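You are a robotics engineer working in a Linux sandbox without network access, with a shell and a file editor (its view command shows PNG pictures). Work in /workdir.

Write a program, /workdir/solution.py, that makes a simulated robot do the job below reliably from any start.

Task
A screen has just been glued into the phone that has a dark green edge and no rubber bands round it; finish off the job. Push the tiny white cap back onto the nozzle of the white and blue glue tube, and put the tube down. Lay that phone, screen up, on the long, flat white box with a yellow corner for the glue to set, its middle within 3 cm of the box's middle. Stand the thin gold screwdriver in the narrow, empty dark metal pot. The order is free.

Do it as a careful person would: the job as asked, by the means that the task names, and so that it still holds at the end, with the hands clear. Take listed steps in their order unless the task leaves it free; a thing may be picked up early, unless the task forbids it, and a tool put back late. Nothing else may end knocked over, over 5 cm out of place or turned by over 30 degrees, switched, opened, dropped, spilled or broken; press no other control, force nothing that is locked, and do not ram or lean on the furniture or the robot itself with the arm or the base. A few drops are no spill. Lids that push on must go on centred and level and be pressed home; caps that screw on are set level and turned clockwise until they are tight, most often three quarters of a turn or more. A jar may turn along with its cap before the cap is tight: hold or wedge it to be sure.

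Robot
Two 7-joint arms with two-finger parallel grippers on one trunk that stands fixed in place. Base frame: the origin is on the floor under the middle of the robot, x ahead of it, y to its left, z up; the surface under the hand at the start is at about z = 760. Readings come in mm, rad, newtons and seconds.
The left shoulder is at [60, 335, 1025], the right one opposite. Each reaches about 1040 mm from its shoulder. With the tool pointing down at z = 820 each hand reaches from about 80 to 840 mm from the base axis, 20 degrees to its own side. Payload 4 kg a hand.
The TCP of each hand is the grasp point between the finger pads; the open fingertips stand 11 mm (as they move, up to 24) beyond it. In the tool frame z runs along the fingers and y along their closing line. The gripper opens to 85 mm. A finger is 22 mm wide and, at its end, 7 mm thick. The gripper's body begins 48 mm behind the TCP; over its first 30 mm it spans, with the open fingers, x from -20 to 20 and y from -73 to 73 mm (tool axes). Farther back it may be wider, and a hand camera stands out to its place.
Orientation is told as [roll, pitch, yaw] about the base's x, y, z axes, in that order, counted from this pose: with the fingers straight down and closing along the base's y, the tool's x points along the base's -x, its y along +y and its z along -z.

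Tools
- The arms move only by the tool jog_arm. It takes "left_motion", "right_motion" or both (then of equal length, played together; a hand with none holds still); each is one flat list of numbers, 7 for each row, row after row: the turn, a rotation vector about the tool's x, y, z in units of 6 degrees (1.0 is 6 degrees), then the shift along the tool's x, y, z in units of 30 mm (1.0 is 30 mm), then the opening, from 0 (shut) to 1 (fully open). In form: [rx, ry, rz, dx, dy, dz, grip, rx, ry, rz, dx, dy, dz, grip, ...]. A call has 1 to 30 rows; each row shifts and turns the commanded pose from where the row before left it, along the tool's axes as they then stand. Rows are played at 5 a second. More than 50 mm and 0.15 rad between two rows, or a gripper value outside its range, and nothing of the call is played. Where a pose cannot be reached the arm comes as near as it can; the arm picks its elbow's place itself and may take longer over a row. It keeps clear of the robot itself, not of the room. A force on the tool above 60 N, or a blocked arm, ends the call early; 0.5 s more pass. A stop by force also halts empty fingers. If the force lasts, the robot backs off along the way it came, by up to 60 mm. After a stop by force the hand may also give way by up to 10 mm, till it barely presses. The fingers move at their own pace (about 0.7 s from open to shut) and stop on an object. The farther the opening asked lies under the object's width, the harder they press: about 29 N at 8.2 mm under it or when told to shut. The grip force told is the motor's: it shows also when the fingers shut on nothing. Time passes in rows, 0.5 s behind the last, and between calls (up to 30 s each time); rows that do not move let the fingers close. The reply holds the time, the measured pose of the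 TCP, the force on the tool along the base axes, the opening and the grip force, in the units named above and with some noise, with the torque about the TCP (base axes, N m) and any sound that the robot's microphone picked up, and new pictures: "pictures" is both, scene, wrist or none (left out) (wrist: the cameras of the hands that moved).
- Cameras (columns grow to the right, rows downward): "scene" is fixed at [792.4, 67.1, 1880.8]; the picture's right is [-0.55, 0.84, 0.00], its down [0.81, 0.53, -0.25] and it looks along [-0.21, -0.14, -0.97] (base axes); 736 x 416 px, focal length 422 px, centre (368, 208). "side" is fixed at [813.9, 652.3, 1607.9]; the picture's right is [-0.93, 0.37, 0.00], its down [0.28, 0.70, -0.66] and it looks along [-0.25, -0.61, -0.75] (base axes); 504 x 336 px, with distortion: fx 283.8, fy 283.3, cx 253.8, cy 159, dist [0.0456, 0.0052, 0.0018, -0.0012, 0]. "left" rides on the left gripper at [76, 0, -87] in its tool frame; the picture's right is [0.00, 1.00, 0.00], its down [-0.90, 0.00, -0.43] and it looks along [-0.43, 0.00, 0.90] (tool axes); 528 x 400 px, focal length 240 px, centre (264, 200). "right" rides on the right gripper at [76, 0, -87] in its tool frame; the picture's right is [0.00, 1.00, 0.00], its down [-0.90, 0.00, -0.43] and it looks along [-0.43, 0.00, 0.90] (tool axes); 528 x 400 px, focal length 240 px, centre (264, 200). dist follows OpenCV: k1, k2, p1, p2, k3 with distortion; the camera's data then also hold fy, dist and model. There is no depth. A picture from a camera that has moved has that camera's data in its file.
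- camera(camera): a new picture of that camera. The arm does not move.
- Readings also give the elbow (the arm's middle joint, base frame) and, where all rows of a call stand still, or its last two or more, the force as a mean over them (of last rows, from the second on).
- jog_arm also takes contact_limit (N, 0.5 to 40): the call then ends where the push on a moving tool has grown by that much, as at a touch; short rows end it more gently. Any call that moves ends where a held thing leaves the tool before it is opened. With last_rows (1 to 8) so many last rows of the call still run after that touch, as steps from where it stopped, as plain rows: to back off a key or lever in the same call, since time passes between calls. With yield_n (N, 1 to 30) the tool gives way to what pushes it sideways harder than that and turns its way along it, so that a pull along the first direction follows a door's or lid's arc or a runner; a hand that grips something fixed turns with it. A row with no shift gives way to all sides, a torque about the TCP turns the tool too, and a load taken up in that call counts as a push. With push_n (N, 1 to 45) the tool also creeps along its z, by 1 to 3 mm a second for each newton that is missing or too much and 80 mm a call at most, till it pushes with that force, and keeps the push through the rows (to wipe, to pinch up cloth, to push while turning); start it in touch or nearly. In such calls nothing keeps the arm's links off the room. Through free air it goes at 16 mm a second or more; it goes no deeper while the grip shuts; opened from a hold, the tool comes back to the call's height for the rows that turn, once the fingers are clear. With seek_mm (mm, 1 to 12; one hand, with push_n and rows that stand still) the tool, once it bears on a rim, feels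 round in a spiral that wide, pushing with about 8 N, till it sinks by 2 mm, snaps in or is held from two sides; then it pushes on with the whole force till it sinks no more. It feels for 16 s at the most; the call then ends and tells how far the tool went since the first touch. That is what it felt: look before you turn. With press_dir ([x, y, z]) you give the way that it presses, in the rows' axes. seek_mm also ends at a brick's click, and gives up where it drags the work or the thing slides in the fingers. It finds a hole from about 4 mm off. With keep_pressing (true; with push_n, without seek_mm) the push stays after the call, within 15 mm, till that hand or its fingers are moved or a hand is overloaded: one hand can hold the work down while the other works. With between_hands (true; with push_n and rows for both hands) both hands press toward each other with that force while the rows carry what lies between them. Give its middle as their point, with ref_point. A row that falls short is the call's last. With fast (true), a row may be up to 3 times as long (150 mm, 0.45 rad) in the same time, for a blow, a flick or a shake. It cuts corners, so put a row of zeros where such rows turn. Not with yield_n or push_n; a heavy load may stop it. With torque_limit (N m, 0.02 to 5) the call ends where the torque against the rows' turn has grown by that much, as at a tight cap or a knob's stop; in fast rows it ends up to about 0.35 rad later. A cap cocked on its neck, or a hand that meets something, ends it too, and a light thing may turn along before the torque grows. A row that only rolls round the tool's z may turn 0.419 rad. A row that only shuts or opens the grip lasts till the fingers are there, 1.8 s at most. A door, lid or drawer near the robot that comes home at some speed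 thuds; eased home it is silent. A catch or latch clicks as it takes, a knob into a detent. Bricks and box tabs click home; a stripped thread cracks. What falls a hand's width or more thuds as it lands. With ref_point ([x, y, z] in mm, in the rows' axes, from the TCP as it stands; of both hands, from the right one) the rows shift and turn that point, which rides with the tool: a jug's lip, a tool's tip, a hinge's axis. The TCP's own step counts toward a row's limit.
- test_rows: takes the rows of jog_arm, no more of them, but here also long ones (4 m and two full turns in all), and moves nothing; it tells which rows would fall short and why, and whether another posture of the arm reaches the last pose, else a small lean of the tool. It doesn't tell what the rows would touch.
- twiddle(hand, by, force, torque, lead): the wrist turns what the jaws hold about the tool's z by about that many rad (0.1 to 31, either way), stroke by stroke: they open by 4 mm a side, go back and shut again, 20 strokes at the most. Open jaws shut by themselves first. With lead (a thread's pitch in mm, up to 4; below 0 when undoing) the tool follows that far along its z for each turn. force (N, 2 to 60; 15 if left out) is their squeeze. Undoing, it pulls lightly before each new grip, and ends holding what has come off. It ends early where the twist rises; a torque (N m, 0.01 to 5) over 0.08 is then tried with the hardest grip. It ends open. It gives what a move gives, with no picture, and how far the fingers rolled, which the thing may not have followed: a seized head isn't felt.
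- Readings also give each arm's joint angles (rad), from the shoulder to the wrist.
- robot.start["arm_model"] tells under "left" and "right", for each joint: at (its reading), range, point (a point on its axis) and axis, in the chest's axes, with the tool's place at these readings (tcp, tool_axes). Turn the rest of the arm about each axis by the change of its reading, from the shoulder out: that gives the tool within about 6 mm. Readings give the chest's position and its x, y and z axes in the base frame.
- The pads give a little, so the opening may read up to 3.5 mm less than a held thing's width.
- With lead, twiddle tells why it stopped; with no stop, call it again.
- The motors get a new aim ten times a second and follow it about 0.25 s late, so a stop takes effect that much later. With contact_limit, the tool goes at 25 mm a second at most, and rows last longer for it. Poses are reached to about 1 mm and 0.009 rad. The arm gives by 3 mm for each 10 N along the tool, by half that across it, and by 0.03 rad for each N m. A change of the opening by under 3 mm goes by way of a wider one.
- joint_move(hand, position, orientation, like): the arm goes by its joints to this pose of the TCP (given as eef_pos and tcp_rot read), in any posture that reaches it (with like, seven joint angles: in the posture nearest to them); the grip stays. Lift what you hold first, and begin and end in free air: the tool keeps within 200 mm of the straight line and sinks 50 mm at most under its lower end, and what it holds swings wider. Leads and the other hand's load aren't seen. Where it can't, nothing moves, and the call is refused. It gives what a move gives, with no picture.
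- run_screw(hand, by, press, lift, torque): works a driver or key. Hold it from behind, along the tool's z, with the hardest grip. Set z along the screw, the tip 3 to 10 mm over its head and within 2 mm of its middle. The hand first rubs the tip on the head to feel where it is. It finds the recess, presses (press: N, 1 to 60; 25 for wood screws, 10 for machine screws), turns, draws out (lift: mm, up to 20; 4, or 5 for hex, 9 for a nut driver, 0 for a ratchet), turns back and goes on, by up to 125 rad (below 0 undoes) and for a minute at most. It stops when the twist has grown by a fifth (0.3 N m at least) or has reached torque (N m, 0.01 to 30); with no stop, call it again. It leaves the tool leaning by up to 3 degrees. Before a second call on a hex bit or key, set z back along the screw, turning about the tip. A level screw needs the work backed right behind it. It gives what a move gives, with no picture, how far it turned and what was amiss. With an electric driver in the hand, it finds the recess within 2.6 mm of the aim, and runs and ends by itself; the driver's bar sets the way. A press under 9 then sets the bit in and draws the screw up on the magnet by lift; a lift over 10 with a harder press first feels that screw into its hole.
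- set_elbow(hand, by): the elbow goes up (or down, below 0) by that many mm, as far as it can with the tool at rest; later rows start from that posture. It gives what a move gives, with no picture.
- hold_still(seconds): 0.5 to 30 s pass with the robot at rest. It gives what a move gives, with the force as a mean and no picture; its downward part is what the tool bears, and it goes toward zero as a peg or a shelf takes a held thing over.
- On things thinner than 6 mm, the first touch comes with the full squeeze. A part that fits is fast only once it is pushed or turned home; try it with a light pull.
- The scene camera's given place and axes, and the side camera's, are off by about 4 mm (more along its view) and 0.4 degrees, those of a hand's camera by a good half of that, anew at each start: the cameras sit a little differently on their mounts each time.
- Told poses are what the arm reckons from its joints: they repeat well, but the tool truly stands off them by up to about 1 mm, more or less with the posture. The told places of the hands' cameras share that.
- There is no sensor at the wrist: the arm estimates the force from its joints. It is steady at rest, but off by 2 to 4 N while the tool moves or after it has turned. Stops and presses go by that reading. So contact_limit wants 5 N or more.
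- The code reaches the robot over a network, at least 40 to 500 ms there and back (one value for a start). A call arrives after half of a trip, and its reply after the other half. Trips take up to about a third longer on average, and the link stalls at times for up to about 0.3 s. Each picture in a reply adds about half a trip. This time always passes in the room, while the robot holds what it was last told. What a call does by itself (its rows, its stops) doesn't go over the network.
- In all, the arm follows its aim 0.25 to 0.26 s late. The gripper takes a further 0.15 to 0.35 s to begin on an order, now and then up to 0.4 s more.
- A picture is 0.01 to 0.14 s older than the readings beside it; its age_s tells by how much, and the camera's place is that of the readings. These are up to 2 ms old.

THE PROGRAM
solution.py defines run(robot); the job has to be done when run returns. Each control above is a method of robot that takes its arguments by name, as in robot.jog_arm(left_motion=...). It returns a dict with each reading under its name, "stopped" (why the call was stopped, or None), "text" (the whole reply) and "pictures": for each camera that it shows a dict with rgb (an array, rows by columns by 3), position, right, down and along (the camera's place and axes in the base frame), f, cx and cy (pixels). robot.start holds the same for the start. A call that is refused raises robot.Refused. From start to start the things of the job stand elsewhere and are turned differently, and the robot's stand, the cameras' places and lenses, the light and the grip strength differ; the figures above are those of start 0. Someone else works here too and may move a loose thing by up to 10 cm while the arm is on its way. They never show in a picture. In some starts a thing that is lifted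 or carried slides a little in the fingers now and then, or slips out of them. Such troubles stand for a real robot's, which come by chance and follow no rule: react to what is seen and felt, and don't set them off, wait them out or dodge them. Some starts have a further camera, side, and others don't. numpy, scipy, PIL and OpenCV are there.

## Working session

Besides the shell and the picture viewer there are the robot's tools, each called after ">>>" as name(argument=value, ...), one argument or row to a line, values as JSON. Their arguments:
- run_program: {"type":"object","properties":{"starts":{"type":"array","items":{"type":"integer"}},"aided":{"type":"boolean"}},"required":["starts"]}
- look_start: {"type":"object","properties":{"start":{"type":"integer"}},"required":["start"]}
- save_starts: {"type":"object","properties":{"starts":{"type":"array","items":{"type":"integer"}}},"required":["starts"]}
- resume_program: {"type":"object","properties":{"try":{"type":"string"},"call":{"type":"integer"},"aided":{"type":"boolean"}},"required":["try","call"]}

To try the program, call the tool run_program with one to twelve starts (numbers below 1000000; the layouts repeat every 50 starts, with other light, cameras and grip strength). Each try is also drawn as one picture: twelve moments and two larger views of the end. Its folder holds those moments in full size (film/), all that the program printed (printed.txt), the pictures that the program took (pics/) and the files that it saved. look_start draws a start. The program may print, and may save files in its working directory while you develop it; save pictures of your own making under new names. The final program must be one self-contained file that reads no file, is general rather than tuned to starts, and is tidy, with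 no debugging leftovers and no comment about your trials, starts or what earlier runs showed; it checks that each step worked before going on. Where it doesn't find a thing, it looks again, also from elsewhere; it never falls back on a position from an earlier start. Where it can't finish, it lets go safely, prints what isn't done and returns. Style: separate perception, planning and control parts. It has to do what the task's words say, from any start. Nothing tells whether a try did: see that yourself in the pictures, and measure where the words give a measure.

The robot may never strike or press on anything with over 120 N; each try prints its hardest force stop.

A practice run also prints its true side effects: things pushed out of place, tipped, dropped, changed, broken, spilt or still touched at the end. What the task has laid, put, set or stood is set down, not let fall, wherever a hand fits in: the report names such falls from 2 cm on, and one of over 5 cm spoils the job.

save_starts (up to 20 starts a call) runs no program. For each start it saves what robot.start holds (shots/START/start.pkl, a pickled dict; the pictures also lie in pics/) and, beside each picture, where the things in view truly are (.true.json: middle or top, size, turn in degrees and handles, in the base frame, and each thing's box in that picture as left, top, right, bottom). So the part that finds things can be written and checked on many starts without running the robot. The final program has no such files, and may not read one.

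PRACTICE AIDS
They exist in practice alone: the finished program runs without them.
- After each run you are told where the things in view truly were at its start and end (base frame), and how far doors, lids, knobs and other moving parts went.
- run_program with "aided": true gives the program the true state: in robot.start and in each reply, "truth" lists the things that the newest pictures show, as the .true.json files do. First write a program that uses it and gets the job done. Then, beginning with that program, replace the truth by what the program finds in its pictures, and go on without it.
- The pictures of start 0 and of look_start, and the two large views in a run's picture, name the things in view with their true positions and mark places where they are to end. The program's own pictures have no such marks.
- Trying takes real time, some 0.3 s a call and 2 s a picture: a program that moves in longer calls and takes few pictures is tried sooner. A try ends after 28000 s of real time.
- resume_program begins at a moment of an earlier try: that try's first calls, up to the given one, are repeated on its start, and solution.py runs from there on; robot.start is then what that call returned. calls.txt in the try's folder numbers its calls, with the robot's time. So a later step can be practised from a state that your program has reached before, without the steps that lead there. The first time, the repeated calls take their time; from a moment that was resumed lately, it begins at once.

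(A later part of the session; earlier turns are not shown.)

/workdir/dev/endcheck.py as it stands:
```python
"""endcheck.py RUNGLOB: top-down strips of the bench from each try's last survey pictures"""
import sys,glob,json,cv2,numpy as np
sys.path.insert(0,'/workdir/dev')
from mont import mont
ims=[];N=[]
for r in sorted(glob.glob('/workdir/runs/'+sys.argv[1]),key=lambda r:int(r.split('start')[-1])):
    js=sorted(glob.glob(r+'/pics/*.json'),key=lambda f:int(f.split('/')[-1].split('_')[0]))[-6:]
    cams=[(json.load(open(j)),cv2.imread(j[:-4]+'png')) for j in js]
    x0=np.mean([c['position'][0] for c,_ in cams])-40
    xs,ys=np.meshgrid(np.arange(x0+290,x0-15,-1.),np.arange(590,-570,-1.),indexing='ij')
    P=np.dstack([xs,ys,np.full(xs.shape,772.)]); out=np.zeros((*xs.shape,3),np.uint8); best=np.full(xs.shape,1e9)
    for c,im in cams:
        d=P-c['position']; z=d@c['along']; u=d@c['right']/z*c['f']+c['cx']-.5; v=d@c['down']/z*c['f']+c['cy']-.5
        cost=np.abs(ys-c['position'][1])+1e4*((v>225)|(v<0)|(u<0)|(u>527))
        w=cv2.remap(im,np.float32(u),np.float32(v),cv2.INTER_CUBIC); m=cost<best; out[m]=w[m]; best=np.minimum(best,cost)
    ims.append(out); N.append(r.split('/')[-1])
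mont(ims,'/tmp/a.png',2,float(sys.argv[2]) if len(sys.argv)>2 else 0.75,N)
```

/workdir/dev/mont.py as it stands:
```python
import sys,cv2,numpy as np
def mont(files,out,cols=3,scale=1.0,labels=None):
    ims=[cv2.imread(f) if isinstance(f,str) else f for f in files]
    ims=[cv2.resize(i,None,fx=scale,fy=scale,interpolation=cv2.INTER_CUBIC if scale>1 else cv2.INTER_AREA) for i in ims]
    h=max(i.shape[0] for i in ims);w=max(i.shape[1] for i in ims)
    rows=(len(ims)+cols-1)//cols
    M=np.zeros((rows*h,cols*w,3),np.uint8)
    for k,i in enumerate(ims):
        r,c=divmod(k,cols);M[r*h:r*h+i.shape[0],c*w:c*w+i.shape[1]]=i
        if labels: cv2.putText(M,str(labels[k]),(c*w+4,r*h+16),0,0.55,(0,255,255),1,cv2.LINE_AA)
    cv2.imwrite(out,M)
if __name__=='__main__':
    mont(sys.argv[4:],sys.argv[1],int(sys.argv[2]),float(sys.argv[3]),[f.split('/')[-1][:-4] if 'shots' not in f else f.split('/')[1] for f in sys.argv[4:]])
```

```bash
cd /workdir && sed -n 1420,1903p solution.py
```

```text
class Hand:
    """One arm with its gripper. It keeps track of the commanded pose, from which the robot counts its rows."""

    def __init__(self, rig, side):
        self.rig, self.side = rig, side
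        self.aim = self.pose
        self.opening = FULL_GAP
        self.load = None

    def reading(self, name):
        return self.rig.readings[f"{self.side}_{name}"]

    @property
    def pose(self):
        rotation = Rotation.from_euler("xyz", self.reading("tcp_rot")).as_matrix() @ TOOL_DOWN
        return frame(self.reading("eef_pos"), rotation)

    @property
    def gap(self):
        return self.reading("finger_gap")

    @property
    def joints(self):
        return np.array(self.reading("joint angles"))

    @property
    def held(self):
        """The thing in the fingers, in the base frame."""
        return self.load.at(self.pose @ self.load.pose)

    @held.setter
    def held(self, thing):
        self.load = thing.at(np.linalg.inv(self.pose) @ thing.pose)

    @property
    def grasp(self):
        return Grasp(self.side, self.pose, self.held, 0.0)

    def is_at(self, pose, within):
        distance, angle = pose_gap(self.pose, pose)
        return distance < within and angle < within / 100

    def play(self, poses, **options):
        """Plays one run of rows. Returns whether it went on to its end."""
        rows = []
        for before, after in zip([self.aim] + poses, poses):
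            step = np.linalg.inv(before) @ after
            rows += [*turn_vector(step[:3, :3]) / np.radians(6), *step[:3, 3] / 30, self.opening / FULL_GAP]
        reply = self.rig.call("jog_arm", pictures="none", **{f"{self.side}_motion": np.array(rows).tolist()}, **options)
        if not reply["stopped"] and not self.is_at(poses[-1], 2.5):
            self.rig.call("hold_still", seconds=0.5)
        ended = not reply["stopped"] and ("contact_limit" in options or self.is_at(poses[-1], 8))
        self.aim = poses[-1] if ended else self.pose
        self.rig.check_loads()
        return ended

    def follow(self, path, step=40.0):
        """Follows a path through free air, where any standing error shows how the commanded pose really lies."""
        for run in timed([self.aim] + path, step):
            ended = self.play(run)
            self.tuck_elbow()
            if not ended:
                return False
        self.aim = between(self.aim, self.pose, 0.3 if self.is_at(self.aim, 1.5) else 0.8)
        return True

    def tuck_elbow(self):
        """Raises the elbow if it has swung out and down, where it could meet the wall."""
        _, y, z = self.reading("elbow")
        if OUTWARD[self.side] * y > 490 and z < 1300 and abs(self.joints[2]) > 0.8:
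            self.rig.call("set_elbow", hand=self.side, by=150)
            self.rig.check_loads()

    def move(self, target, step=25.0):
        for _ in range(2):
            if not self.follow([target], step):
                raise Trouble(f"the {self.side} arm was held up")
            if self.is_at(target, 1.5):
                return

    def feel(self, target, limit=8.0, step=8.0):
        """Moves slowly until the target is reached or something is touched. Returns whether it touched."""
        return not all(self.play(run, contact_limit=limit) for run in timed([self.aim, target], step))

    def set_opening(self, gap):
        self.opening = gap
        self.play([self.aim] * 3)

    def take(self, thing, grasp):
        """Feels its way to a thing that is right before the open fingers, and closes them on it."""
        tool, grip = grasp.tool_for(thing.pose), GRIPS[thing.name]
        self.feel(tool)
        if not self.is_at(tool, 5):
            raise Trouble(f"the fingers did not get round the {thing.name}")
        self.set_opening(grip.squeeze)
        if not grip.least < self.gap < grip.most:
            self.set_opening(grip.opening)
            raise Trouble(f"the fingers did not close on the {thing.name}")
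        self.load = grasp.load(thing, self.pose)

    def release(self):
        opening, self.load = GRIPS[self.load.name].opening, None
        self.set_opening(opening)

    def change_posture(self, target):
        """Goes to a pose by the joints, ending with the elbow up. Returns whether there was a way."""
        angles = Rotation.from_matrix(target[:3, :3] @ TOOL_DOWN).as_euler("xyz")
        joints = self.rig.kinematics[self.side].solve(target)[0][0]
        try:
            self.rig.call("joint_move", hand=self.side, position=target[:3, 3].tolist(),
                          orientation=angles.tolist(), like=joints.tolist())
        except Trouble:
            return False
        self.aim = self.pose
        self.rig.check_loads()
        return True


class Rig:
    """The link to the robot, with its latest readings."""

    def __init__(self, robot):
        self.robot, self.readings, self.sounds = robot, dict(robot.start), []
        chest = frame(robot.start["chest position"], np.array(robot.start["chest axes"]).T)
        self.kinematics = {side: Kinematics(robot.start["arm_model"][side], chest) for side in SIDES}
        self.hands = {side: Hand(self, side) for side in SIDES}

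    def call(self, control, **arguments):
        try:
            reply = getattr(self.robot, control)(**arguments)
        except self.robot.Refused as refusal:
            raise Trouble(f"{control} was refused ({refusal})") from refusal
        self.readings.update(reply)
        self.sounds += re.findall(r"\w+", str(reply.get("heard", "")))
        if reply.get("stopped"):
            for hand in self.hands.values():
                hand.aim = hand.pose
        return reply

    def check_loads(self):
        for hand in self.hands.values():
            if hand.load and hand.gap < GRIPS[hand.load.name].least:
                thing, hand.load = hand.held, None
                raise Slip(thing)

    def picture(self, camera):
        return self.call("camera", camera=camera)["pictures"][camera]


# ======================================================================================================
# The job
# ======================================================================================================

class Worker:
    """Looks, travels, picks and puts, and keeps the knowledge of the bench up to date while it does."""

    # Where a hand's camera is taken to look over the bench: y on its own side, and the tool's lean in degrees.
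    VIEWPOINTS = ((130, 25.5), (265, 42), (400, 25.5))
    # Each new survey is made from somewhere else.
    SURVEY_SHIFTS = ((0, 0, 0), (-10, 50, -10), (5, -55, 10), (-15, 25, -30))

    def __init__(self, robot):
        self.rig = Rig(robot)
        self.hands = self.rig.hands
        self.bench = Bench()
        self.planner = Planner(self.rig.kinematics, self.bench)
        self.eyes = Eyes(self.bench)
        self.survey_shifts = itertools.cycle(self.SURVEY_SHIFTS)
        self.origins = {}

    def survey(self):
        """Looks over the whole bench, and again from elsewhere while something is missing."""
        if any(hand.load for hand in self.hands.values()):
            raise Trouble("a hand is not free")
        if not self.bench.near_edge:
            self.eyes.find_near_edge([View(self.rig.picture("scene"))])
        shots = {side: [] for side in SIDES}
        for shift in itertools.islice(self.survey_shifts, 3):
            for side, hand in self.hands.items():
                for y, lean in self.VIEWPOINTS:
                    rotation = leaning(0, np.radians(lean))
                    camera = np.add(shift, [self.bench.near_edge + 40, y, BENCH_Z + 345]) * [1, OUTWARD[side], 1]
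                    self.travel(hand, frame(camera - rotation @ CAMERA_MOUNT, rotation))
                    shots[side].append((self.rig.picture(side), hand.pose))
                self.park(hand)
            self.eyes.survey(shots)
            if not self.bench.missing:
                return

    def look(self, hand):
        return self.eyes.view(hand.side, self.rig.picture(hand.side), hand.pose, hand.gap)

    def locate(self, name, hand):
        """The thing as the hand's camera now sees it."""
        thing = self.eyes.find_again(self.bench[name], self.look(hand))
        if thing is None:
            raise Trouble(f"the {name} is not where it was")
        self.bench.things[name] = thing
        return thing

    def inspect(self, name):
        """Takes a close look at a thing that is too small for a survey to tell which way round it lies."""
        if viewpoint := self.planner.viewpoint(self.bench[name]):
            hand = self.hand_for(viewpoint[0], FULL_GAP)
            self.travel(hand, viewpoint[1])
            self.locate(name, hand)

    def regard_load(self, hand, destination=None, other_views=()):
        """Finds out how the held thing now sits in the fingers, and that its destination has not been moved.

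        Returns the view of what lies beyond it.
        """
        view = self.look(hand)
        hand.held = find_held(hand.held, hand.pose, [view, *other_views])
        rest = view.without([hand.held])
        if destination and not self.eyes.is_still_there(self.bench[destination], rest):
            raise Trouble(f"the {destination} is not where it was")
        return rest

    def travel(self, hand, target, ignore=()):
        load = hand.load.points() if hand.load else None
        gap = hand.gap if hand.load else max(hand.gap, hand.opening)
        other = next(other for other in self.hands.values() if other is not hand)
        busy = [] if other.is_at(self.planner.parking(other.side), 30) else hand_boxes(other.pose, other.gap)
        planner = self.planner.among(busy + ([other.held] if other.load else []))
        for _ in range(2):
            path = planner.route(hand.side, hand.aim, hand.joints, target, gap, load, ignore)
            if path is None:
                raise Trouble(f"the {hand.side} hand has no clear way")
            if hand.follow(path):
                return
            if self.rig.readings["stopped"]:
                break
            hand.follow([self.planner.overhead(hand.side, hand.aim)])
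            hand.change_posture(self.planner.overhead(hand.side, target))
        raise Trouble(f"the {hand.side} arm was held up")

    def park(self, hand):
        target = self.planner.parking(hand.side)
        if not hand.is_at(target, 10):
            self.travel(hand, target)
        if hand.opening < FULL_GAP:
            hand.set_opening(FULL_GAP)
        if abs(hand.joints[2]) > 0.6:
            hand.change_posture(target)

    def hand_for(self, side, opening):
        """The hand of this side, with the other one out of its way unless that is holding something."""
        for other in self.hands.values():
            if other.side != side and not other.load:
                self.park(other)
        self.hands[side].opening = opening
        return self.hands[side]

    def pick(self, grasp):
        name = grasp.thing.name
        hand = self.hand_for(grasp.side, GRIPS[name].opening)
        self.travel(hand, shifted(grasp.tool, Z * HOVER))
        for height in (25, None):
            thing = self.locate(name, hand)
            if thing.axis @ grasp.thing.axis < 0.85:
                raise Trouble(f"the {name} does not lie as it seemed to")
            if height:
                hand.move(shifted(grasp.tool_for(thing.pose), Z * height))
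        hand.take(thing, grasp)
        self.origins[name] = self.bench.things.pop(name)
        hand.move(shifted(hand.aim, Z * 35), step=12)
        return hand

    def put(self, hand, pose, ignore=()):
        self.travel(hand, shifted(hand.grasp.tool_for(pose), Z * 28), ignore)
        self.lower(hand, pose)

    def lower(self, hand, pose, within=18):
        """Feels down until the held thing rests in this pose, lets go of it and rises."""
        thing, tool = hand.held.at(pose), hand.grasp.tool_for(pose)
        hand.feel(shifted(tool, -Z * 1.5), limit=7)
        if not hand.is_at(tool, within):
            self.bench.clutter.append(replace(thing, name="obstacle"))
            raise Trouble(f"something is in the way of the {thing.name}")
        hand.release()
        self.bench.things[thing.name] = thing
        hand.move(shifted(hand.aim, Z * HOVER))

    def grasp_for(self, name, plan):
        """What plan(thing) finds, once the thing has been moved or drawn to where it finds something."""
        planner = self.planner
        for _ in range(6):
            if name == "cap" and not self.bench[name].upright:
                self.inspect(name)
            thing = self.bench[name]
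            if grasp := plan(thing):
                return grasp
            relocation = planner.relocation(thing, plan)
            if not relocation and (push := planner.push(thing, plan if name == "phone" else planner.middle_grasps)):
                self.draw_near(push)
            elif relocation := relocation or planner.unblocking(thing):
                self.put(self.pick(relocation[0]), relocation[1].pose)
            else:
                break
        raise Trouble(f"the {name} is out of reach")

    def draw_near(self, push):
        name, hand = push.outcome.name, self.hand_for(push.side, 0)
        self.travel(hand, shifted(push.start, Z * 25))
        self.locate(name, hand)
        hand.feel(push.start)
        if not hand.is_at(push.start, 4):
            raise Trouble(f"the fingers did not get down behind the {name}")
        hand.feel(shifted(push.start, push.way), limit=20)
        hand.move(shifted(hand.aim, -unit(push.way) * 4))
        hand.move(shifted(hand.aim, Z * HOVER))
        self.park(hand)
        self.survey()

    def recover(self, trouble):
        """Sets down whatever is held, away from where something has fallen, and parks both hands.

        A free hand makes room first, unless it is stuck. As a last resort, things are set down right where they are.
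        """
        for attempt in range(6):
            if isinstance(trouble, Slip):
                self.bench.clutter.append(Thing("fallen", frame([*trouble.thing.centre[:2], BENCH_Z]), (180, 180, 24)))
            try:
                for hand in self.hands.values() if attempt else ():
                    hand.follow([self.planner.within_reach(hand.side, shifted(hand.aim, Z * 20))])
                for hand in sorted(reversed(self.hands.values()), key=lambda hand: bool(hand.load) == (attempt < 2)):
                    if hand.load and attempt < 4:
                        self.put(hand, self.planner.anywhere(hand.grasp, self.origins[hand.load.name]))
                    elif hand.load:
                        height = hand.held.corners()[:, 2].min() - BENCH_Z
                        self.lower(hand, shifted(hand.held.pose, -Z * height), within=np.inf)
                    self.park(hand)
                return
            except Trouble as next_trouble:
                trouble = next_trouble


class Job(Worker):
    """The steps of the job, each with the test that tells whether it is done."""

    TRIES = 12
    # How the cap is tried until it goes on: how far aside, the way that the camera shows least well, and how hard.
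    CAP_PUSHES = ((0, 14), (0, 17), (3, 16), (-3, 16))

    def __init__(self, robot):
        super().__init__(robot)
        self.tube_home, self.face_down_at_home = None, False

    def cap_tube(self):
        planner, left, right = self.planner, self.hands["left"], self.hands["right"]
        tube_grasp = self.grasp_for("tube", planner.tube_grasp)
        cap_grasp, tube_pose, cap_pose = self.grasp_for("cap", lambda cap: planner.capping(cap, tube_grasp))
        self.pick(tube_grasp)
        self.travel(left, left.grasp.tool_for(tube_pose))
        self.pick(cap_grasp)
        self.travel(right, right.grasp.tool_for(cap_pose @ frame([-STANDOFF, 0, 0])))
        self.join(left, right)
        self.bench.capped = True
        self.park(right)
        self.put(left, planner.anywhere(left.grasp, self.tube_home))

    def join(self, left, right):
        """Pushes the cap onto the nozzle, lets go of it once it has snapped on, and draws the right hand back."""
        rest, standoff = left.aim, right.aim
        try:
            for offset, force in self.CAP_PUSHES:
                view = self.regard_load(right)
                self.regard_load(left, other_views=[view])
                tube = sight_nozzle(left.held, view)
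                start = self.planner.cap_tool(tube, right.grasp, 18, offset)
                right.move(start, step=12)
                right.set_opening(0)
                self.rig.sounds.clear()
                right.feel(shifted(start, -tube.axis * 54), limit=force, step=2.2)
                if "snap" not in self.rig.sounds:
                    right.follow([shifted(right.aim, tube.axis * 2)])
                if "snap" in self.rig.sounds and "pop" not in self.rig.sounds:
                    right.release()
                    return
                right.move(shifted(start, tube.axis * 26), step=12)
                left.move(rest)
            raise Trouble("the cap would not snap onto the nozzle")
        finally:
            right.follow([standoff], step=12)

    def stand_driver(self):
        hand = self.pick(self.grasp_for("driver", self.planner.driver_grasp))
        cost, pose = self.planner.into_pot(hand.grasp)
        if cost == np.inf:
            raise Trouble("the pot is out of reach")
        self.travel(hand, shifted(hand.grasp.tool_for(pose), Z * 95))
        for destination in (None, "pot"):
            self.regard_load(hand, destination)
            tool = hand.grasp.tool_for(pose)
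            hand.move(shifted(tool, Z * 80))
        hand.feel(shifted(tool, -Z * 4), limit=6)
        if not hand.is_at(tool, 15):
            raise Trouble("the screwdriver did not go down into the pot")
        self.regard_load(hand, "pot")
        hand.release()
        hand.move(shifted(hand.aim, Z * 25 - hand.aim[:3, 2] * 35), step=12)
        self.bench.potted = driver_is_in(self.bench["pot"], [self.look(hand)])
        hand.move(shifted(hand.aim, Z * 40))

    def lay_phone(self):
        hand = self.pick(self.grasp_for("phone", self.planner.phone_grasp))
        cost, pose = self.planner.onto_box(hand.grasp)
        if cost == np.inf:
            raise Trouble("the box is out of reach")
        self.travel(hand, shifted(hand.grasp.tool_for(pose), Z * 28), ["box"])
        self.regard_load(hand, "box")
        self.lower(hand, pose)

    def return_tube(self):
        hand = self.pick(self.grasp_for("tube", lambda tube: self.planner.homeward_grasp(tube, self.tube_home)))
        self.put(hand, self.planner.anywhere(hand.grasp, self.tube_home))

    def turn_tube_over(self):
        """Passes the tube from one hand to the other, which takes it from its other face and lays it down."""
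        give, pose, take = self.grasp_for("tube", lambda tube: self.planner.turnover(tube, self.tube_home))
        giver = self.pick(give)
        self.travel(giver, giver.grasp.tool_for(pose))
        taker = self.hand_for(take.side, GRIPS["tube"].opening)
        self.travel(taker, drawn_back(take.tool_for(turned_over(pose)), HOVER))
        try:
            self.regard_load(giver, other_views=[self.look(taker)])
            tube = giver.held.at(turned_over(giver.held.pose))
            taker.move(drawn_back(take.tool_for(tube.pose), 35))
            taker.take(tube, take)
            giver.release()
        finally:
            free = giver if taker.load else taker
            free.follow([drawn_back(free.aim, HOVER)], step=12)
        self.bench.tube_face_down = self.face_down_at_home
        self.park(giver)
        self.put(taker, self.planner.anywhere(taker.grasp, self.tube_home))

    def tube_is_right_way_up(self):
        return self.bench.tube_face_down == self.face_down_at_home

    def phone_is_on_box(self):
        phone, box = (self.bench.things.get(name) for name in ("phone", "box"))
        return bool(phone and box) and np.linalg.norm(phone.centre - box.centre - Z * 13) < 22

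    def tube_is_home(self):
        tube, home = self.bench.things.get("tube"), self.tube_home
        return not (tube and home) or (np.linalg.norm(tube.centre - home.centre) < 38 and tube.axis @ home.axis > 0.93)

    def run(self):
        steps = {"the cap is not on the tube": (lambda: self.bench.capped, self.cap_tube),
                 "the tube lies on its other face": (self.tube_is_right_way_up, self.turn_tube_over),
                 "the tube is not back in its place": (self.tube_is_home, self.return_tube),
                 "the screwdriver is not in the pot": (lambda: self.bench.potted, self.stand_driver),
                 "the phone is not on the box": (self.phone_is_on_box, self.lay_phone)}
        tries = dict.fromkeys(steps, 0)
        for hand in self.hands.values():
            if not hand.change_posture(self.planner.parking(hand.side)):
                self.park(hand)
        for _ in range(self.TRIES * len(steps)):
            try:
                self.survey()
                if not self.tube_home:
                    self.tube_home, self.face_down_at_home = self.bench.things.get("tube"), self.bench.tube_face_down
                pending = [fault for fault, (done, _) in steps.items() if not done() and tries[fault] < self.TRIES]
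                if not pending:
                    break
                for fault in sorted(pending, key=lambda fault: tries[fault] // 3):
                    done, step = steps[fault]
                    if not done():
                        tries[fault] += 1
                        step()
                for hand in self.hands.values():
                    self.park(hand)
            except Trouble as trouble:
                print(f"Trying again: {trouble}.")
                self.recover(trouble)
        faults = [fault for fault, (done, _) in steps.items() if not done()]
        print("Not done: " + "; ".join(faults) + "." if faults else "The job is done.")


def run(robot):
    Job(robot).run()
```

>>> run_program(
  starts=[102,106,119,120,122,124,125,126,127,128],
  aided=false,
)

```text
start 102: the program ran to its end; ended at 265 s after 128 calls; force stops 0; side effects: none; picture: runs/038_start102/film.png
truly, at the start (base frame, mm): glue tube middle [749.0, -111.0, 768.0], turned -90.0 degrees; green phone middle [840.0, 163.0, 764.0], turned -90.0 degrees; screen box middle [807.0, 435.0, 769.0], turned -162.0 degrees; pentalobe screwdriver middle [700.0, 19.0, 764.0], turned -93.0 degrees; steel pot middle [810.0, -349.0, 795.0], turned 70.0 degrees
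truly, at the end (base frame, mm): glue tube middle [751.0, -113.0, 768.0], turned -91.0 degrees; green phone middle [805.0, 435.0, 782.0], turned 18.0 degrees; screen box middle [807.0, 435.0, 769.0], turned -162.0 degrees; pentalobe screwdriver middle [808.0, -347.0, 814.0], turned 82.0 degrees; steel pot middle [810.0, -349.0, 795.0], turned 70.0 degrees; watch display middle [720.0, -330.0, 764.0], turned -90.0 degrees; board brush middle [750.0, -550.0, 766.0], turned 0.0 degrees
truly, parts that move: solder sucker plunger slides from 0 (shut) to 24 (open) mm: -0 at the start, -0 to -0 on the way, -0 at the end; booster volt dial turns from 0 (shut) to 270 (open) degrees: 0 at the start, 0 to 0 on the way, 0 at the end
The job is done.

start 106: the program ran to its end; ended at 299 s after 136 calls; force stops 0; side effects: none; picture: runs/038_start106/film.png
truly, at the start (base frame, mm): glue tube middle [650.0, -161.0, 768.0], turned -90.0 degrees; green phone middle [765.0, 26.0, 764.0], turned -90.0 degrees; screen box middle [668.0, 247.0, 769.0], turned 42.0 degrees; pentalobe screwdriver middle [642.0, -56.0, 764.0], turned 165.0 degrees; steel pot middle [778.0, -483.0, 795.0], turned 4.0 degrees; glue cap middle [630.0, -250.0, 769.0], turned -90.0 degrees; watch display middle [620.0, -380.0, 764.0], turned -90.0 degrees
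truly, at the end (base frame, mm): glue tube middle [649.0, -162.0, 768.0], turned -91.0 degrees; green phone middle [668.0, 245.0, 782.0], turned -138.0 degrees; screen box middle [668.0, 247.0, 769.0], turned 42.0 degrees; pentalobe screwdriver middle [783.0, -486.0, 813.0], turned -53.0 degrees; steel pot middle [778.0, -483.0, 795.0], turned 4.0 degrees; watch display middle [620.0, -380.0, 764.0], turned -90.0 degrees; board brush middle [650.0, -599.0, 766.0], turned 0.0 degrees; glue cap middle [589.0, -161.0, 774.0], turned -94.0 degrees; battery booster middle [660.0, 765.0, 807.0], turned -90.0 degrees; connector board middle [703.0, -709.0, 766.0], turned -6.0 degrees
truly, parts that move: booster volt dial turns from 0 (shut) to 270 (open) degrees: 0 at the start, 0 to 0 on the way, 0 at the end; solder sucker plunger slides from 0 (shut) to 24 (open) mm: -0 at the start, -0 to -0 on the way, -0 at the end
Trying again: the phone is not in the fingers.
The job is done.

start 119: the program ran to its end; ended at 359 s after 164 calls; force stops 0; side effects: none; picture: runs/038_start119/film.png
truly, at the start (base frame, mm): glue tube middle [699.0, -111.0, 768.0], turned -90.0 degrees; green phone middle [726.0, 16.0, 764.0], turned -90.0 degrees; screen box middle [682.0, 257.0, 769.0], turned -87.0 degrees; pentalobe screwdriver middle [816.0, -148.0, 764.0], turned 6.0 degrees; steel pot middle [593.0, -106.0, 795.0], turned -59.0 degrees; glue cap middle [680.0, -200.0, 769.0], turned -90.0 degrees
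truly, at the end (base frame, mm): glue tube middle [701.0, -108.0, 768.0], turned -93.0 degrees; green phone middle [683.0, 257.0, 782.0], turned -86.0 degrees; screen box middle [682.0, 257.0, 769.0], turned -87.0 degrees; pentalobe screwdriver middle [598.0, -107.0, 813.0], turned -16.0 degrees; steel pot middle [593.0, -106.0, 795.0], turned -58.0 degrees; watch display middle [670.0, -330.0, 764.0], turned -90.0 degrees; board brush middle [700.0, -550.0, 766.0], turned 0.0 degrees; glue cap middle [642.0, -104.0, 774.0], turned -95.0 degrees
truly, parts that move: solder sucker plunger slides from 0 (shut) to 24 (open) mm: -0 at the start, -0 to -0 on the way, -0 at the end; parts box lid turns from 0 (shut) to 110 (open) degrees: -0 at the start, -0 to -0 on the way, -0 at the end; booster volt dial turns from 0 (shut) to 270 (open) degrees: 0 at the start, 0 to 0 on the way, 0 at the end
Trying again: the phone is not where it was.
The job is done.

start 120: the program ran to its end; ended at 231 s after 104 calls; force stops 0; side effects: none; picture: runs/038_start120/film.png
truly, at the start (base frame, mm): glue tube middle [649.0, -111.0, 768.0], turned -90.0 degrees; green phone middle [708.0, 53.0, 764.0], turned -90.0 degrees; screen box middle [625.0, 367.0, 769.0], turned -140.0 degrees; pentalobe screwdriver middle [532.0, -68.0, 764.0], turned -103.0 degrees; steel pot middle [759.0, -237.0, 795.0], turned -28.0 degrees; watch display middle [620.0, -330.0, 764.0], turned -90.0 degrees; glue cap middle [630.0, -200.0, 769.0], turned -90.0 degrees; board brush middle [650.0, -550.0, 766.0], turned 0.0 degrees
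truly, at the end (base frame, mm): glue tube middle [650.0, -109.0, 768.0], turned -91.0 degrees; green phone middle [625.0, 366.0, 782.0], turned -139.0 degrees; screen box middle [625.0, 367.0, 769.0], turned -140.0 degrees; pentalobe screwdriver middle [761.0, -235.0, 814.0], turned -26.0 degrees; steel pot middle [759.0, -237.0, 795.0], turned -28.0 degrees; watch display middle [620.0, -330.0, 764.0], turned -90.0 degrees; board brush middle [650.0, -550.0, 766.0], turned 0.0 degrees; connector board middle [703.0, -660.0, 766.0], turned -6.0 degrees; glue cap middle [590.0, -109.0, 774.0], turned -92.0 degrees; camera parts box middle [700.0, -675.0, 772.0], turned -10.0 degrees; camera module middle [697.0, -691.0, 767.0], turned -14.0 degrees; booster volt dial middle [565.0, 789.0, 778.0], turned to 0.0 degrees (shut 0.0, open 270.0)
truly, parts that move: solder sucker plunger slides from 0 (shut) to 24 (open) mm: -0 at the start, -0 to -0 on the way, -0 at the end; parts box lid turns from 0 (shut) to 110 (open) degrees: -0 at the start, -0 to -0 on the way, -0 at the end; booster volt dial turns from 0 (shut) to 270 (open) degrees: 0 at the start, 0 to 0 on the way, 0 at the end
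The job is done.

start 122: the program ran to its end; ended at 263 s after 105 calls; force stops 0; side effects: none; picture: runs/038_start122/film.png
truly, at the start (base frame, mm): glue tube middle [700.0, -61.0, 768.0], turned -90.0 degrees; green phone middle [763.0, 121.0, 764.0], turned -90.0 degrees; screen box middle [743.0, 319.0, 769.0], turned -42.0 degrees; pentalobe screwdriver middle [667.0, 74.0, 764.0], turned -70.0 degrees; steel pot middle [825.0, -26.0, 795.0], turned -35.0 degrees; glue cap middle [680.0, -150.0, 769.0], turned -90.0 degrees; watch display middle [670.0, -280.0, 764.0], turned -90.0 degrees
truly, at the end (base frame, mm): glue tube middle [698.0, -61.0, 768.0], turned -92.0 degrees; green phone middle [742.0, 319.0, 782.0], turned -42.0 degrees; screen box middle [743.0, 319.0, 769.0], turned -42.0 degrees; pentalobe screwdriver middle [830.0, -24.0, 813.0], turned 22.0 degrees; steel pot middle [825.0, -26.0, 795.0], turned -35.0 degrees; board brush middle [700.0, -499.0, 766.0], turned 0.0 degrees; watch display middle [670.0, -280.0, 764.0], turned -90.0 degrees; connector board middle [753.0, -609.0, 766.0], turned -6.0 degrees; camera parts box middle [750.0, -625.0, 772.0], turned -10.0 degrees; camera module middle [747.0, -641.0, 767.0], turned -14.0 degrees
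truly, parts that move: solder sucker plunger slides from 0 (shut) to 24 (open) mm: -0 at the start, -0 to -0 on the way, -0 at the end; booster volt dial turns from 0 (shut) to 270 (open) degrees: 0 at the start, 0 to 0 on the way, 0 at the end
The job is done.

start 124: the program ran to its end; ended at 365 s after 165 calls; force stops 0; side effects: none; picture: runs/038_start124/film.png
truly, at the start (base frame, mm): glue tube middle [699.0, -111.0, 768.0], turned -90.0 degrees; green phone middle [818.0, 12.0, 764.0], turned -90.0 degrees; screen box middle [645.0, 237.0, 769.0], turned -82.0 degrees; pentalobe screwdriver middle [669.0, -13.0, 764.0], turned -57.0 degrees; steel pot middle [811.0, -487.0, 795.0], turned -91.0 degrees; glue cap middle [680.0, -200.0, 769.0], turned -90.0 degrees; watch display middle [670.0, -330.0, 764.0], turned -90.0 degrees
truly, at the end (base frame, mm): glue tube middle [702.0, -109.0, 768.0], turned -93.0 degrees; green phone middle [646.0, 242.0, 782.0], turned -82.0 degrees; screen box middle [645.0, 237.0, 769.0], turned -82.0 degrees; pentalobe screwdriver middle [810.0, -482.0, 813.0], turned 92.0 degrees; steel pot middle [811.0, -487.0, 795.0], turned -91.0 degrees; watch display middle [670.0, -330.0, 764.0], turned -90.0 degrees; board brush middle [700.0, -550.0, 766.0], turned 0.0 degrees; glue cap middle [643.0, -105.0, 774.0], turned -95.0 degrees
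truly, parts that move: solder sucker plunger slides from 0 (shut) to 24 (open) mm: -0 at the start, -0 to -0 on the way, -0 at the end; parts box lid turns from 0 (shut) to 110 (open) degrees: -0 at the start, -0 to -0 on the way, -0 at the end; booster volt dial turns from 0 (shut) to 270 (open) degrees: 0 at the start, 0 to 0 on the way, 0 at the end
Trying again: the phone is not where it was.
The job is done.

start 125: the program ran to its end; ended at 241 s after 107 calls; force stops 0; side effects: none; picture: runs/038_start125/film.png
truly, at the start (base frame, mm): glue tube middle [649.0, -111.0, 768.0], turned -90.0 degrees; green phone middle [733.0, 84.0, 764.0], turned -90.0 degrees; screen box middle [673.0, 389.0, 769.0], turned 54.0 degrees; pentalobe screwdriver middle [594.0, 92.0, 764.0], turned 47.0 degrees; steel pot middle [760.0, -98.0, 795.0], turned 57.0 degrees; glue cap middle [630.0, -200.0, 769.0], turned -90.0 degrees; watch display middle [620.0, -330.0, 764.0], turned -90.0 degrees
truly, at the end (base frame, mm): glue tube middle [652.0, -108.0, 768.0], turned -94.0 degrees; green phone middle [674.0, 389.0, 782.0], turned -126.0 degrees; screen box middle [673.0, 389.0, 769.0], turned 54.0 degrees; pentalobe screwdriver middle [756.0, -94.0, 813.0], turned 126.0 degrees; steel pot middle [760.0, -98.0, 795.0], turned 57.0 degrees; watch display middle [620.0, -330.0, 764.0], turned -90.0 degrees; board brush middle [650.0, -550.0, 766.0], turned 0.0 degrees; connector board middle [703.0, -660.0, 766.0], turned -6.0 degrees; camera parts box middle [700.0, -675.0, 772.0], turned -10.0 degrees; camera module middle [697.0, -691.0, 767.0], turned -14.0 degrees; booster volt dial middle [565.0, 789.0, 778.0], turned to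 0.0 degrees (shut 0.0, open 270.0)
truly, parts that move: solder sucker plunger slides from 0 (shut) to 24 (open) mm: -0 at the start, -0 to -0 on the way, -0 at the end; booster volt dial turns from 0 (shut) to 270 (open) degrees: 0 at the start, 0 to 0 on the way, 0 at the end
The job is done.

start 126: the program ran to its end; ended at 286 s after 124 calls; force stops 0; side effects: none; picture: runs/038_start126/film.png
truly, at the start (base frame, mm): glue tube middle [649.0, -161.0, 768.0], turned -90.0 degrees; green phone middle [602.0, -41.0, 764.0], turned -90.0 degrees; screen box middle [616.0, 348.0, 769.0], turned -56.0 degrees; pentalobe screwdriver middle [750.0, 82.0, 764.0], turned 95.0 degrees; steel pot middle [764.0, -178.0, 795.0], turned -85.0 degrees; glue cap middle [630.0, -250.0, 769.0], turned -90.0 degrees; watch display middle [620.0, -380.0, 764.0], turned -90.0 degrees
truly, at the end (base frame, mm): glue tube middle [669.0, -162.0, 768.0], turned -92.0 degrees; green phone middle [617.0, 348.0, 782.0], turned -56.0 degrees; screen box middle [616.0, 348.0, 769.0], turned -56.0 degrees; pentalobe screwdriver middle [765.0, -177.0, 814.0], turned 119.0 degrees; steel pot middle [764.0, -178.0, 795.0], turned -85.0 degrees; watch display middle [620.0, -380.0, 764.0], turned -90.0 degrees; board brush middle [650.0, -600.0, 766.0], turned 0.0 degrees; glue cap middle [609.0, -161.0, 774.0], turned -94.0 degrees; booster volt dial middle [565.0, 739.0, 778.0], turned to 0.0 degrees (shut 0.0, open 270.0); battery booster middle [660.0, 765.0, 807.0], turned -90.0 degrees
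truly, parts that move: booster volt dial turns from 0 (shut) to 270 (open) degrees: 0 at the start, 0 to 0 on the way, 0 at the end; solder sucker plunger slides from 0 (shut) to 24 (open) mm: -0 at the start, -0 to -0 on the way, -0 at the end
Trying again: the phone is not in the fingers.
The job is done.

start 127: the program ran to its end; ended at 269 s after 128 calls; force stops 0; side effects: none; picture: runs/038_start127/film.png
truly, at the start (base frame, mm): glue tube middle [749.0, -111.0, 768.0], turned -90.0 degrees; green phone middle [877.0, 79.0, 764.0], turned -90.0 degrees; screen box middle [812.0, 423.0, 769.0], turned -71.0 degrees; pentalobe screwdriver middle [742.0, 25.0, 764.0], turned -91.0 degrees; steel pot middle [662.0, -390.0, 795.0], turned 77.0 degrees
truly, at the end (base frame, mm): glue tube middle [749.0, -108.0, 768.0], turned -92.0 degrees; green phone middle [813.0, 426.0, 782.0], turned -59.0 degrees; screen box middle [812.0, 423.0, 769.0], turned -71.0 degrees; pentalobe screwdriver middle [660.0, -393.0, 812.0], turned -112.0 degrees; steel pot middle [662.0, -390.0, 795.0], turned 77.0 degrees; watch display middle [720.0, -330.0, 764.0], turned -90.0 degrees; board brush middle [750.0, -550.0, 766.0], turned 0.0 degrees
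truly, parts that move: solder sucker plunger slides from 0 (shut) to 24 (open) mm: -0 at the start, -0 to -0 on the way, -0 at the end; booster volt dial turns from 0 (shut) to 270 (open) degrees: 0 at the start, 0 to 0 on the way, 0 at the end
The job is done.

start 128: the program ran to its end; ended at 228 s after 107 calls; force stops 0; side effects: none; picture: runs/038_start128/film.png
truly, at the start (base frame, mm): glue tube middle [650.0, -111.0, 768.0], turned -90.0 degrees; green phone middle [613.0, 8.0, 764.0], turned -90.0 degrees; screen box middle [692.0, 446.0, 769.0], turned -163.0 degrees; pentalobe screwdriver middle [569.0, 148.0, 764.0], turned -119.0 degrees; steel pot middle [762.0, -123.0, 795.0], turned -147.0 degrees; glue cap middle [630.0, -200.0, 769.0], turned -90.0 degrees; watch display middle [620.0, -330.0, 764.0], turned -90.0 degrees
truly, at the end (base frame, mm): glue tube middle [650.0, -128.0, 768.0], turned -92.0 degrees; green phone middle [692.0, 448.0, 782.0], turned -163.0 degrees; screen box middle [692.0, 446.0, 769.0], turned -163.0 degrees; pentalobe screwdriver middle [758.0, -120.0, 813.0], turned 162.0 degrees; steel pot middle [762.0, -123.0, 795.0], turned -147.0 degrees; watch display middle [620.0, -330.0, 764.0], turned -90.0 degrees; board brush middle [650.0, -549.0, 766.0], turned 0.0 degrees; glue cap middle [590.0, -127.0, 774.0], turned -94.0 degrees; camera parts box middle [700.0, -675.0, 772.0], turned -10.0 degrees; booster volt dial middle [564.0, 789.0, 778.0], turned to 0.0 degrees (shut 0.0, open 270.0)
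truly, parts that move: solder sucker plunger slides from 0 (shut) to 24 (open) mm: -0 at the start, -0 to -0 on the way, -0 at the end; booster volt dial turns from 0 (shut) to 270 (open) degrees: 0 at the start, 0 to 0 on the way, 0 at the end; parts box lid turns from 0 (shut) to 110 (open) degrees: -0 at the start, -0 to -0 on the way, -0 at the end
The job is done.
```

```bash
cd /workdir && cp solution.py dev/solution_038.py && python3 dev/endcheck.py '038*' && python3 -c "
from PIL import Image
print(Image.open('/tmp/a.png').size)"
```

```text
(1740, 1145)
```

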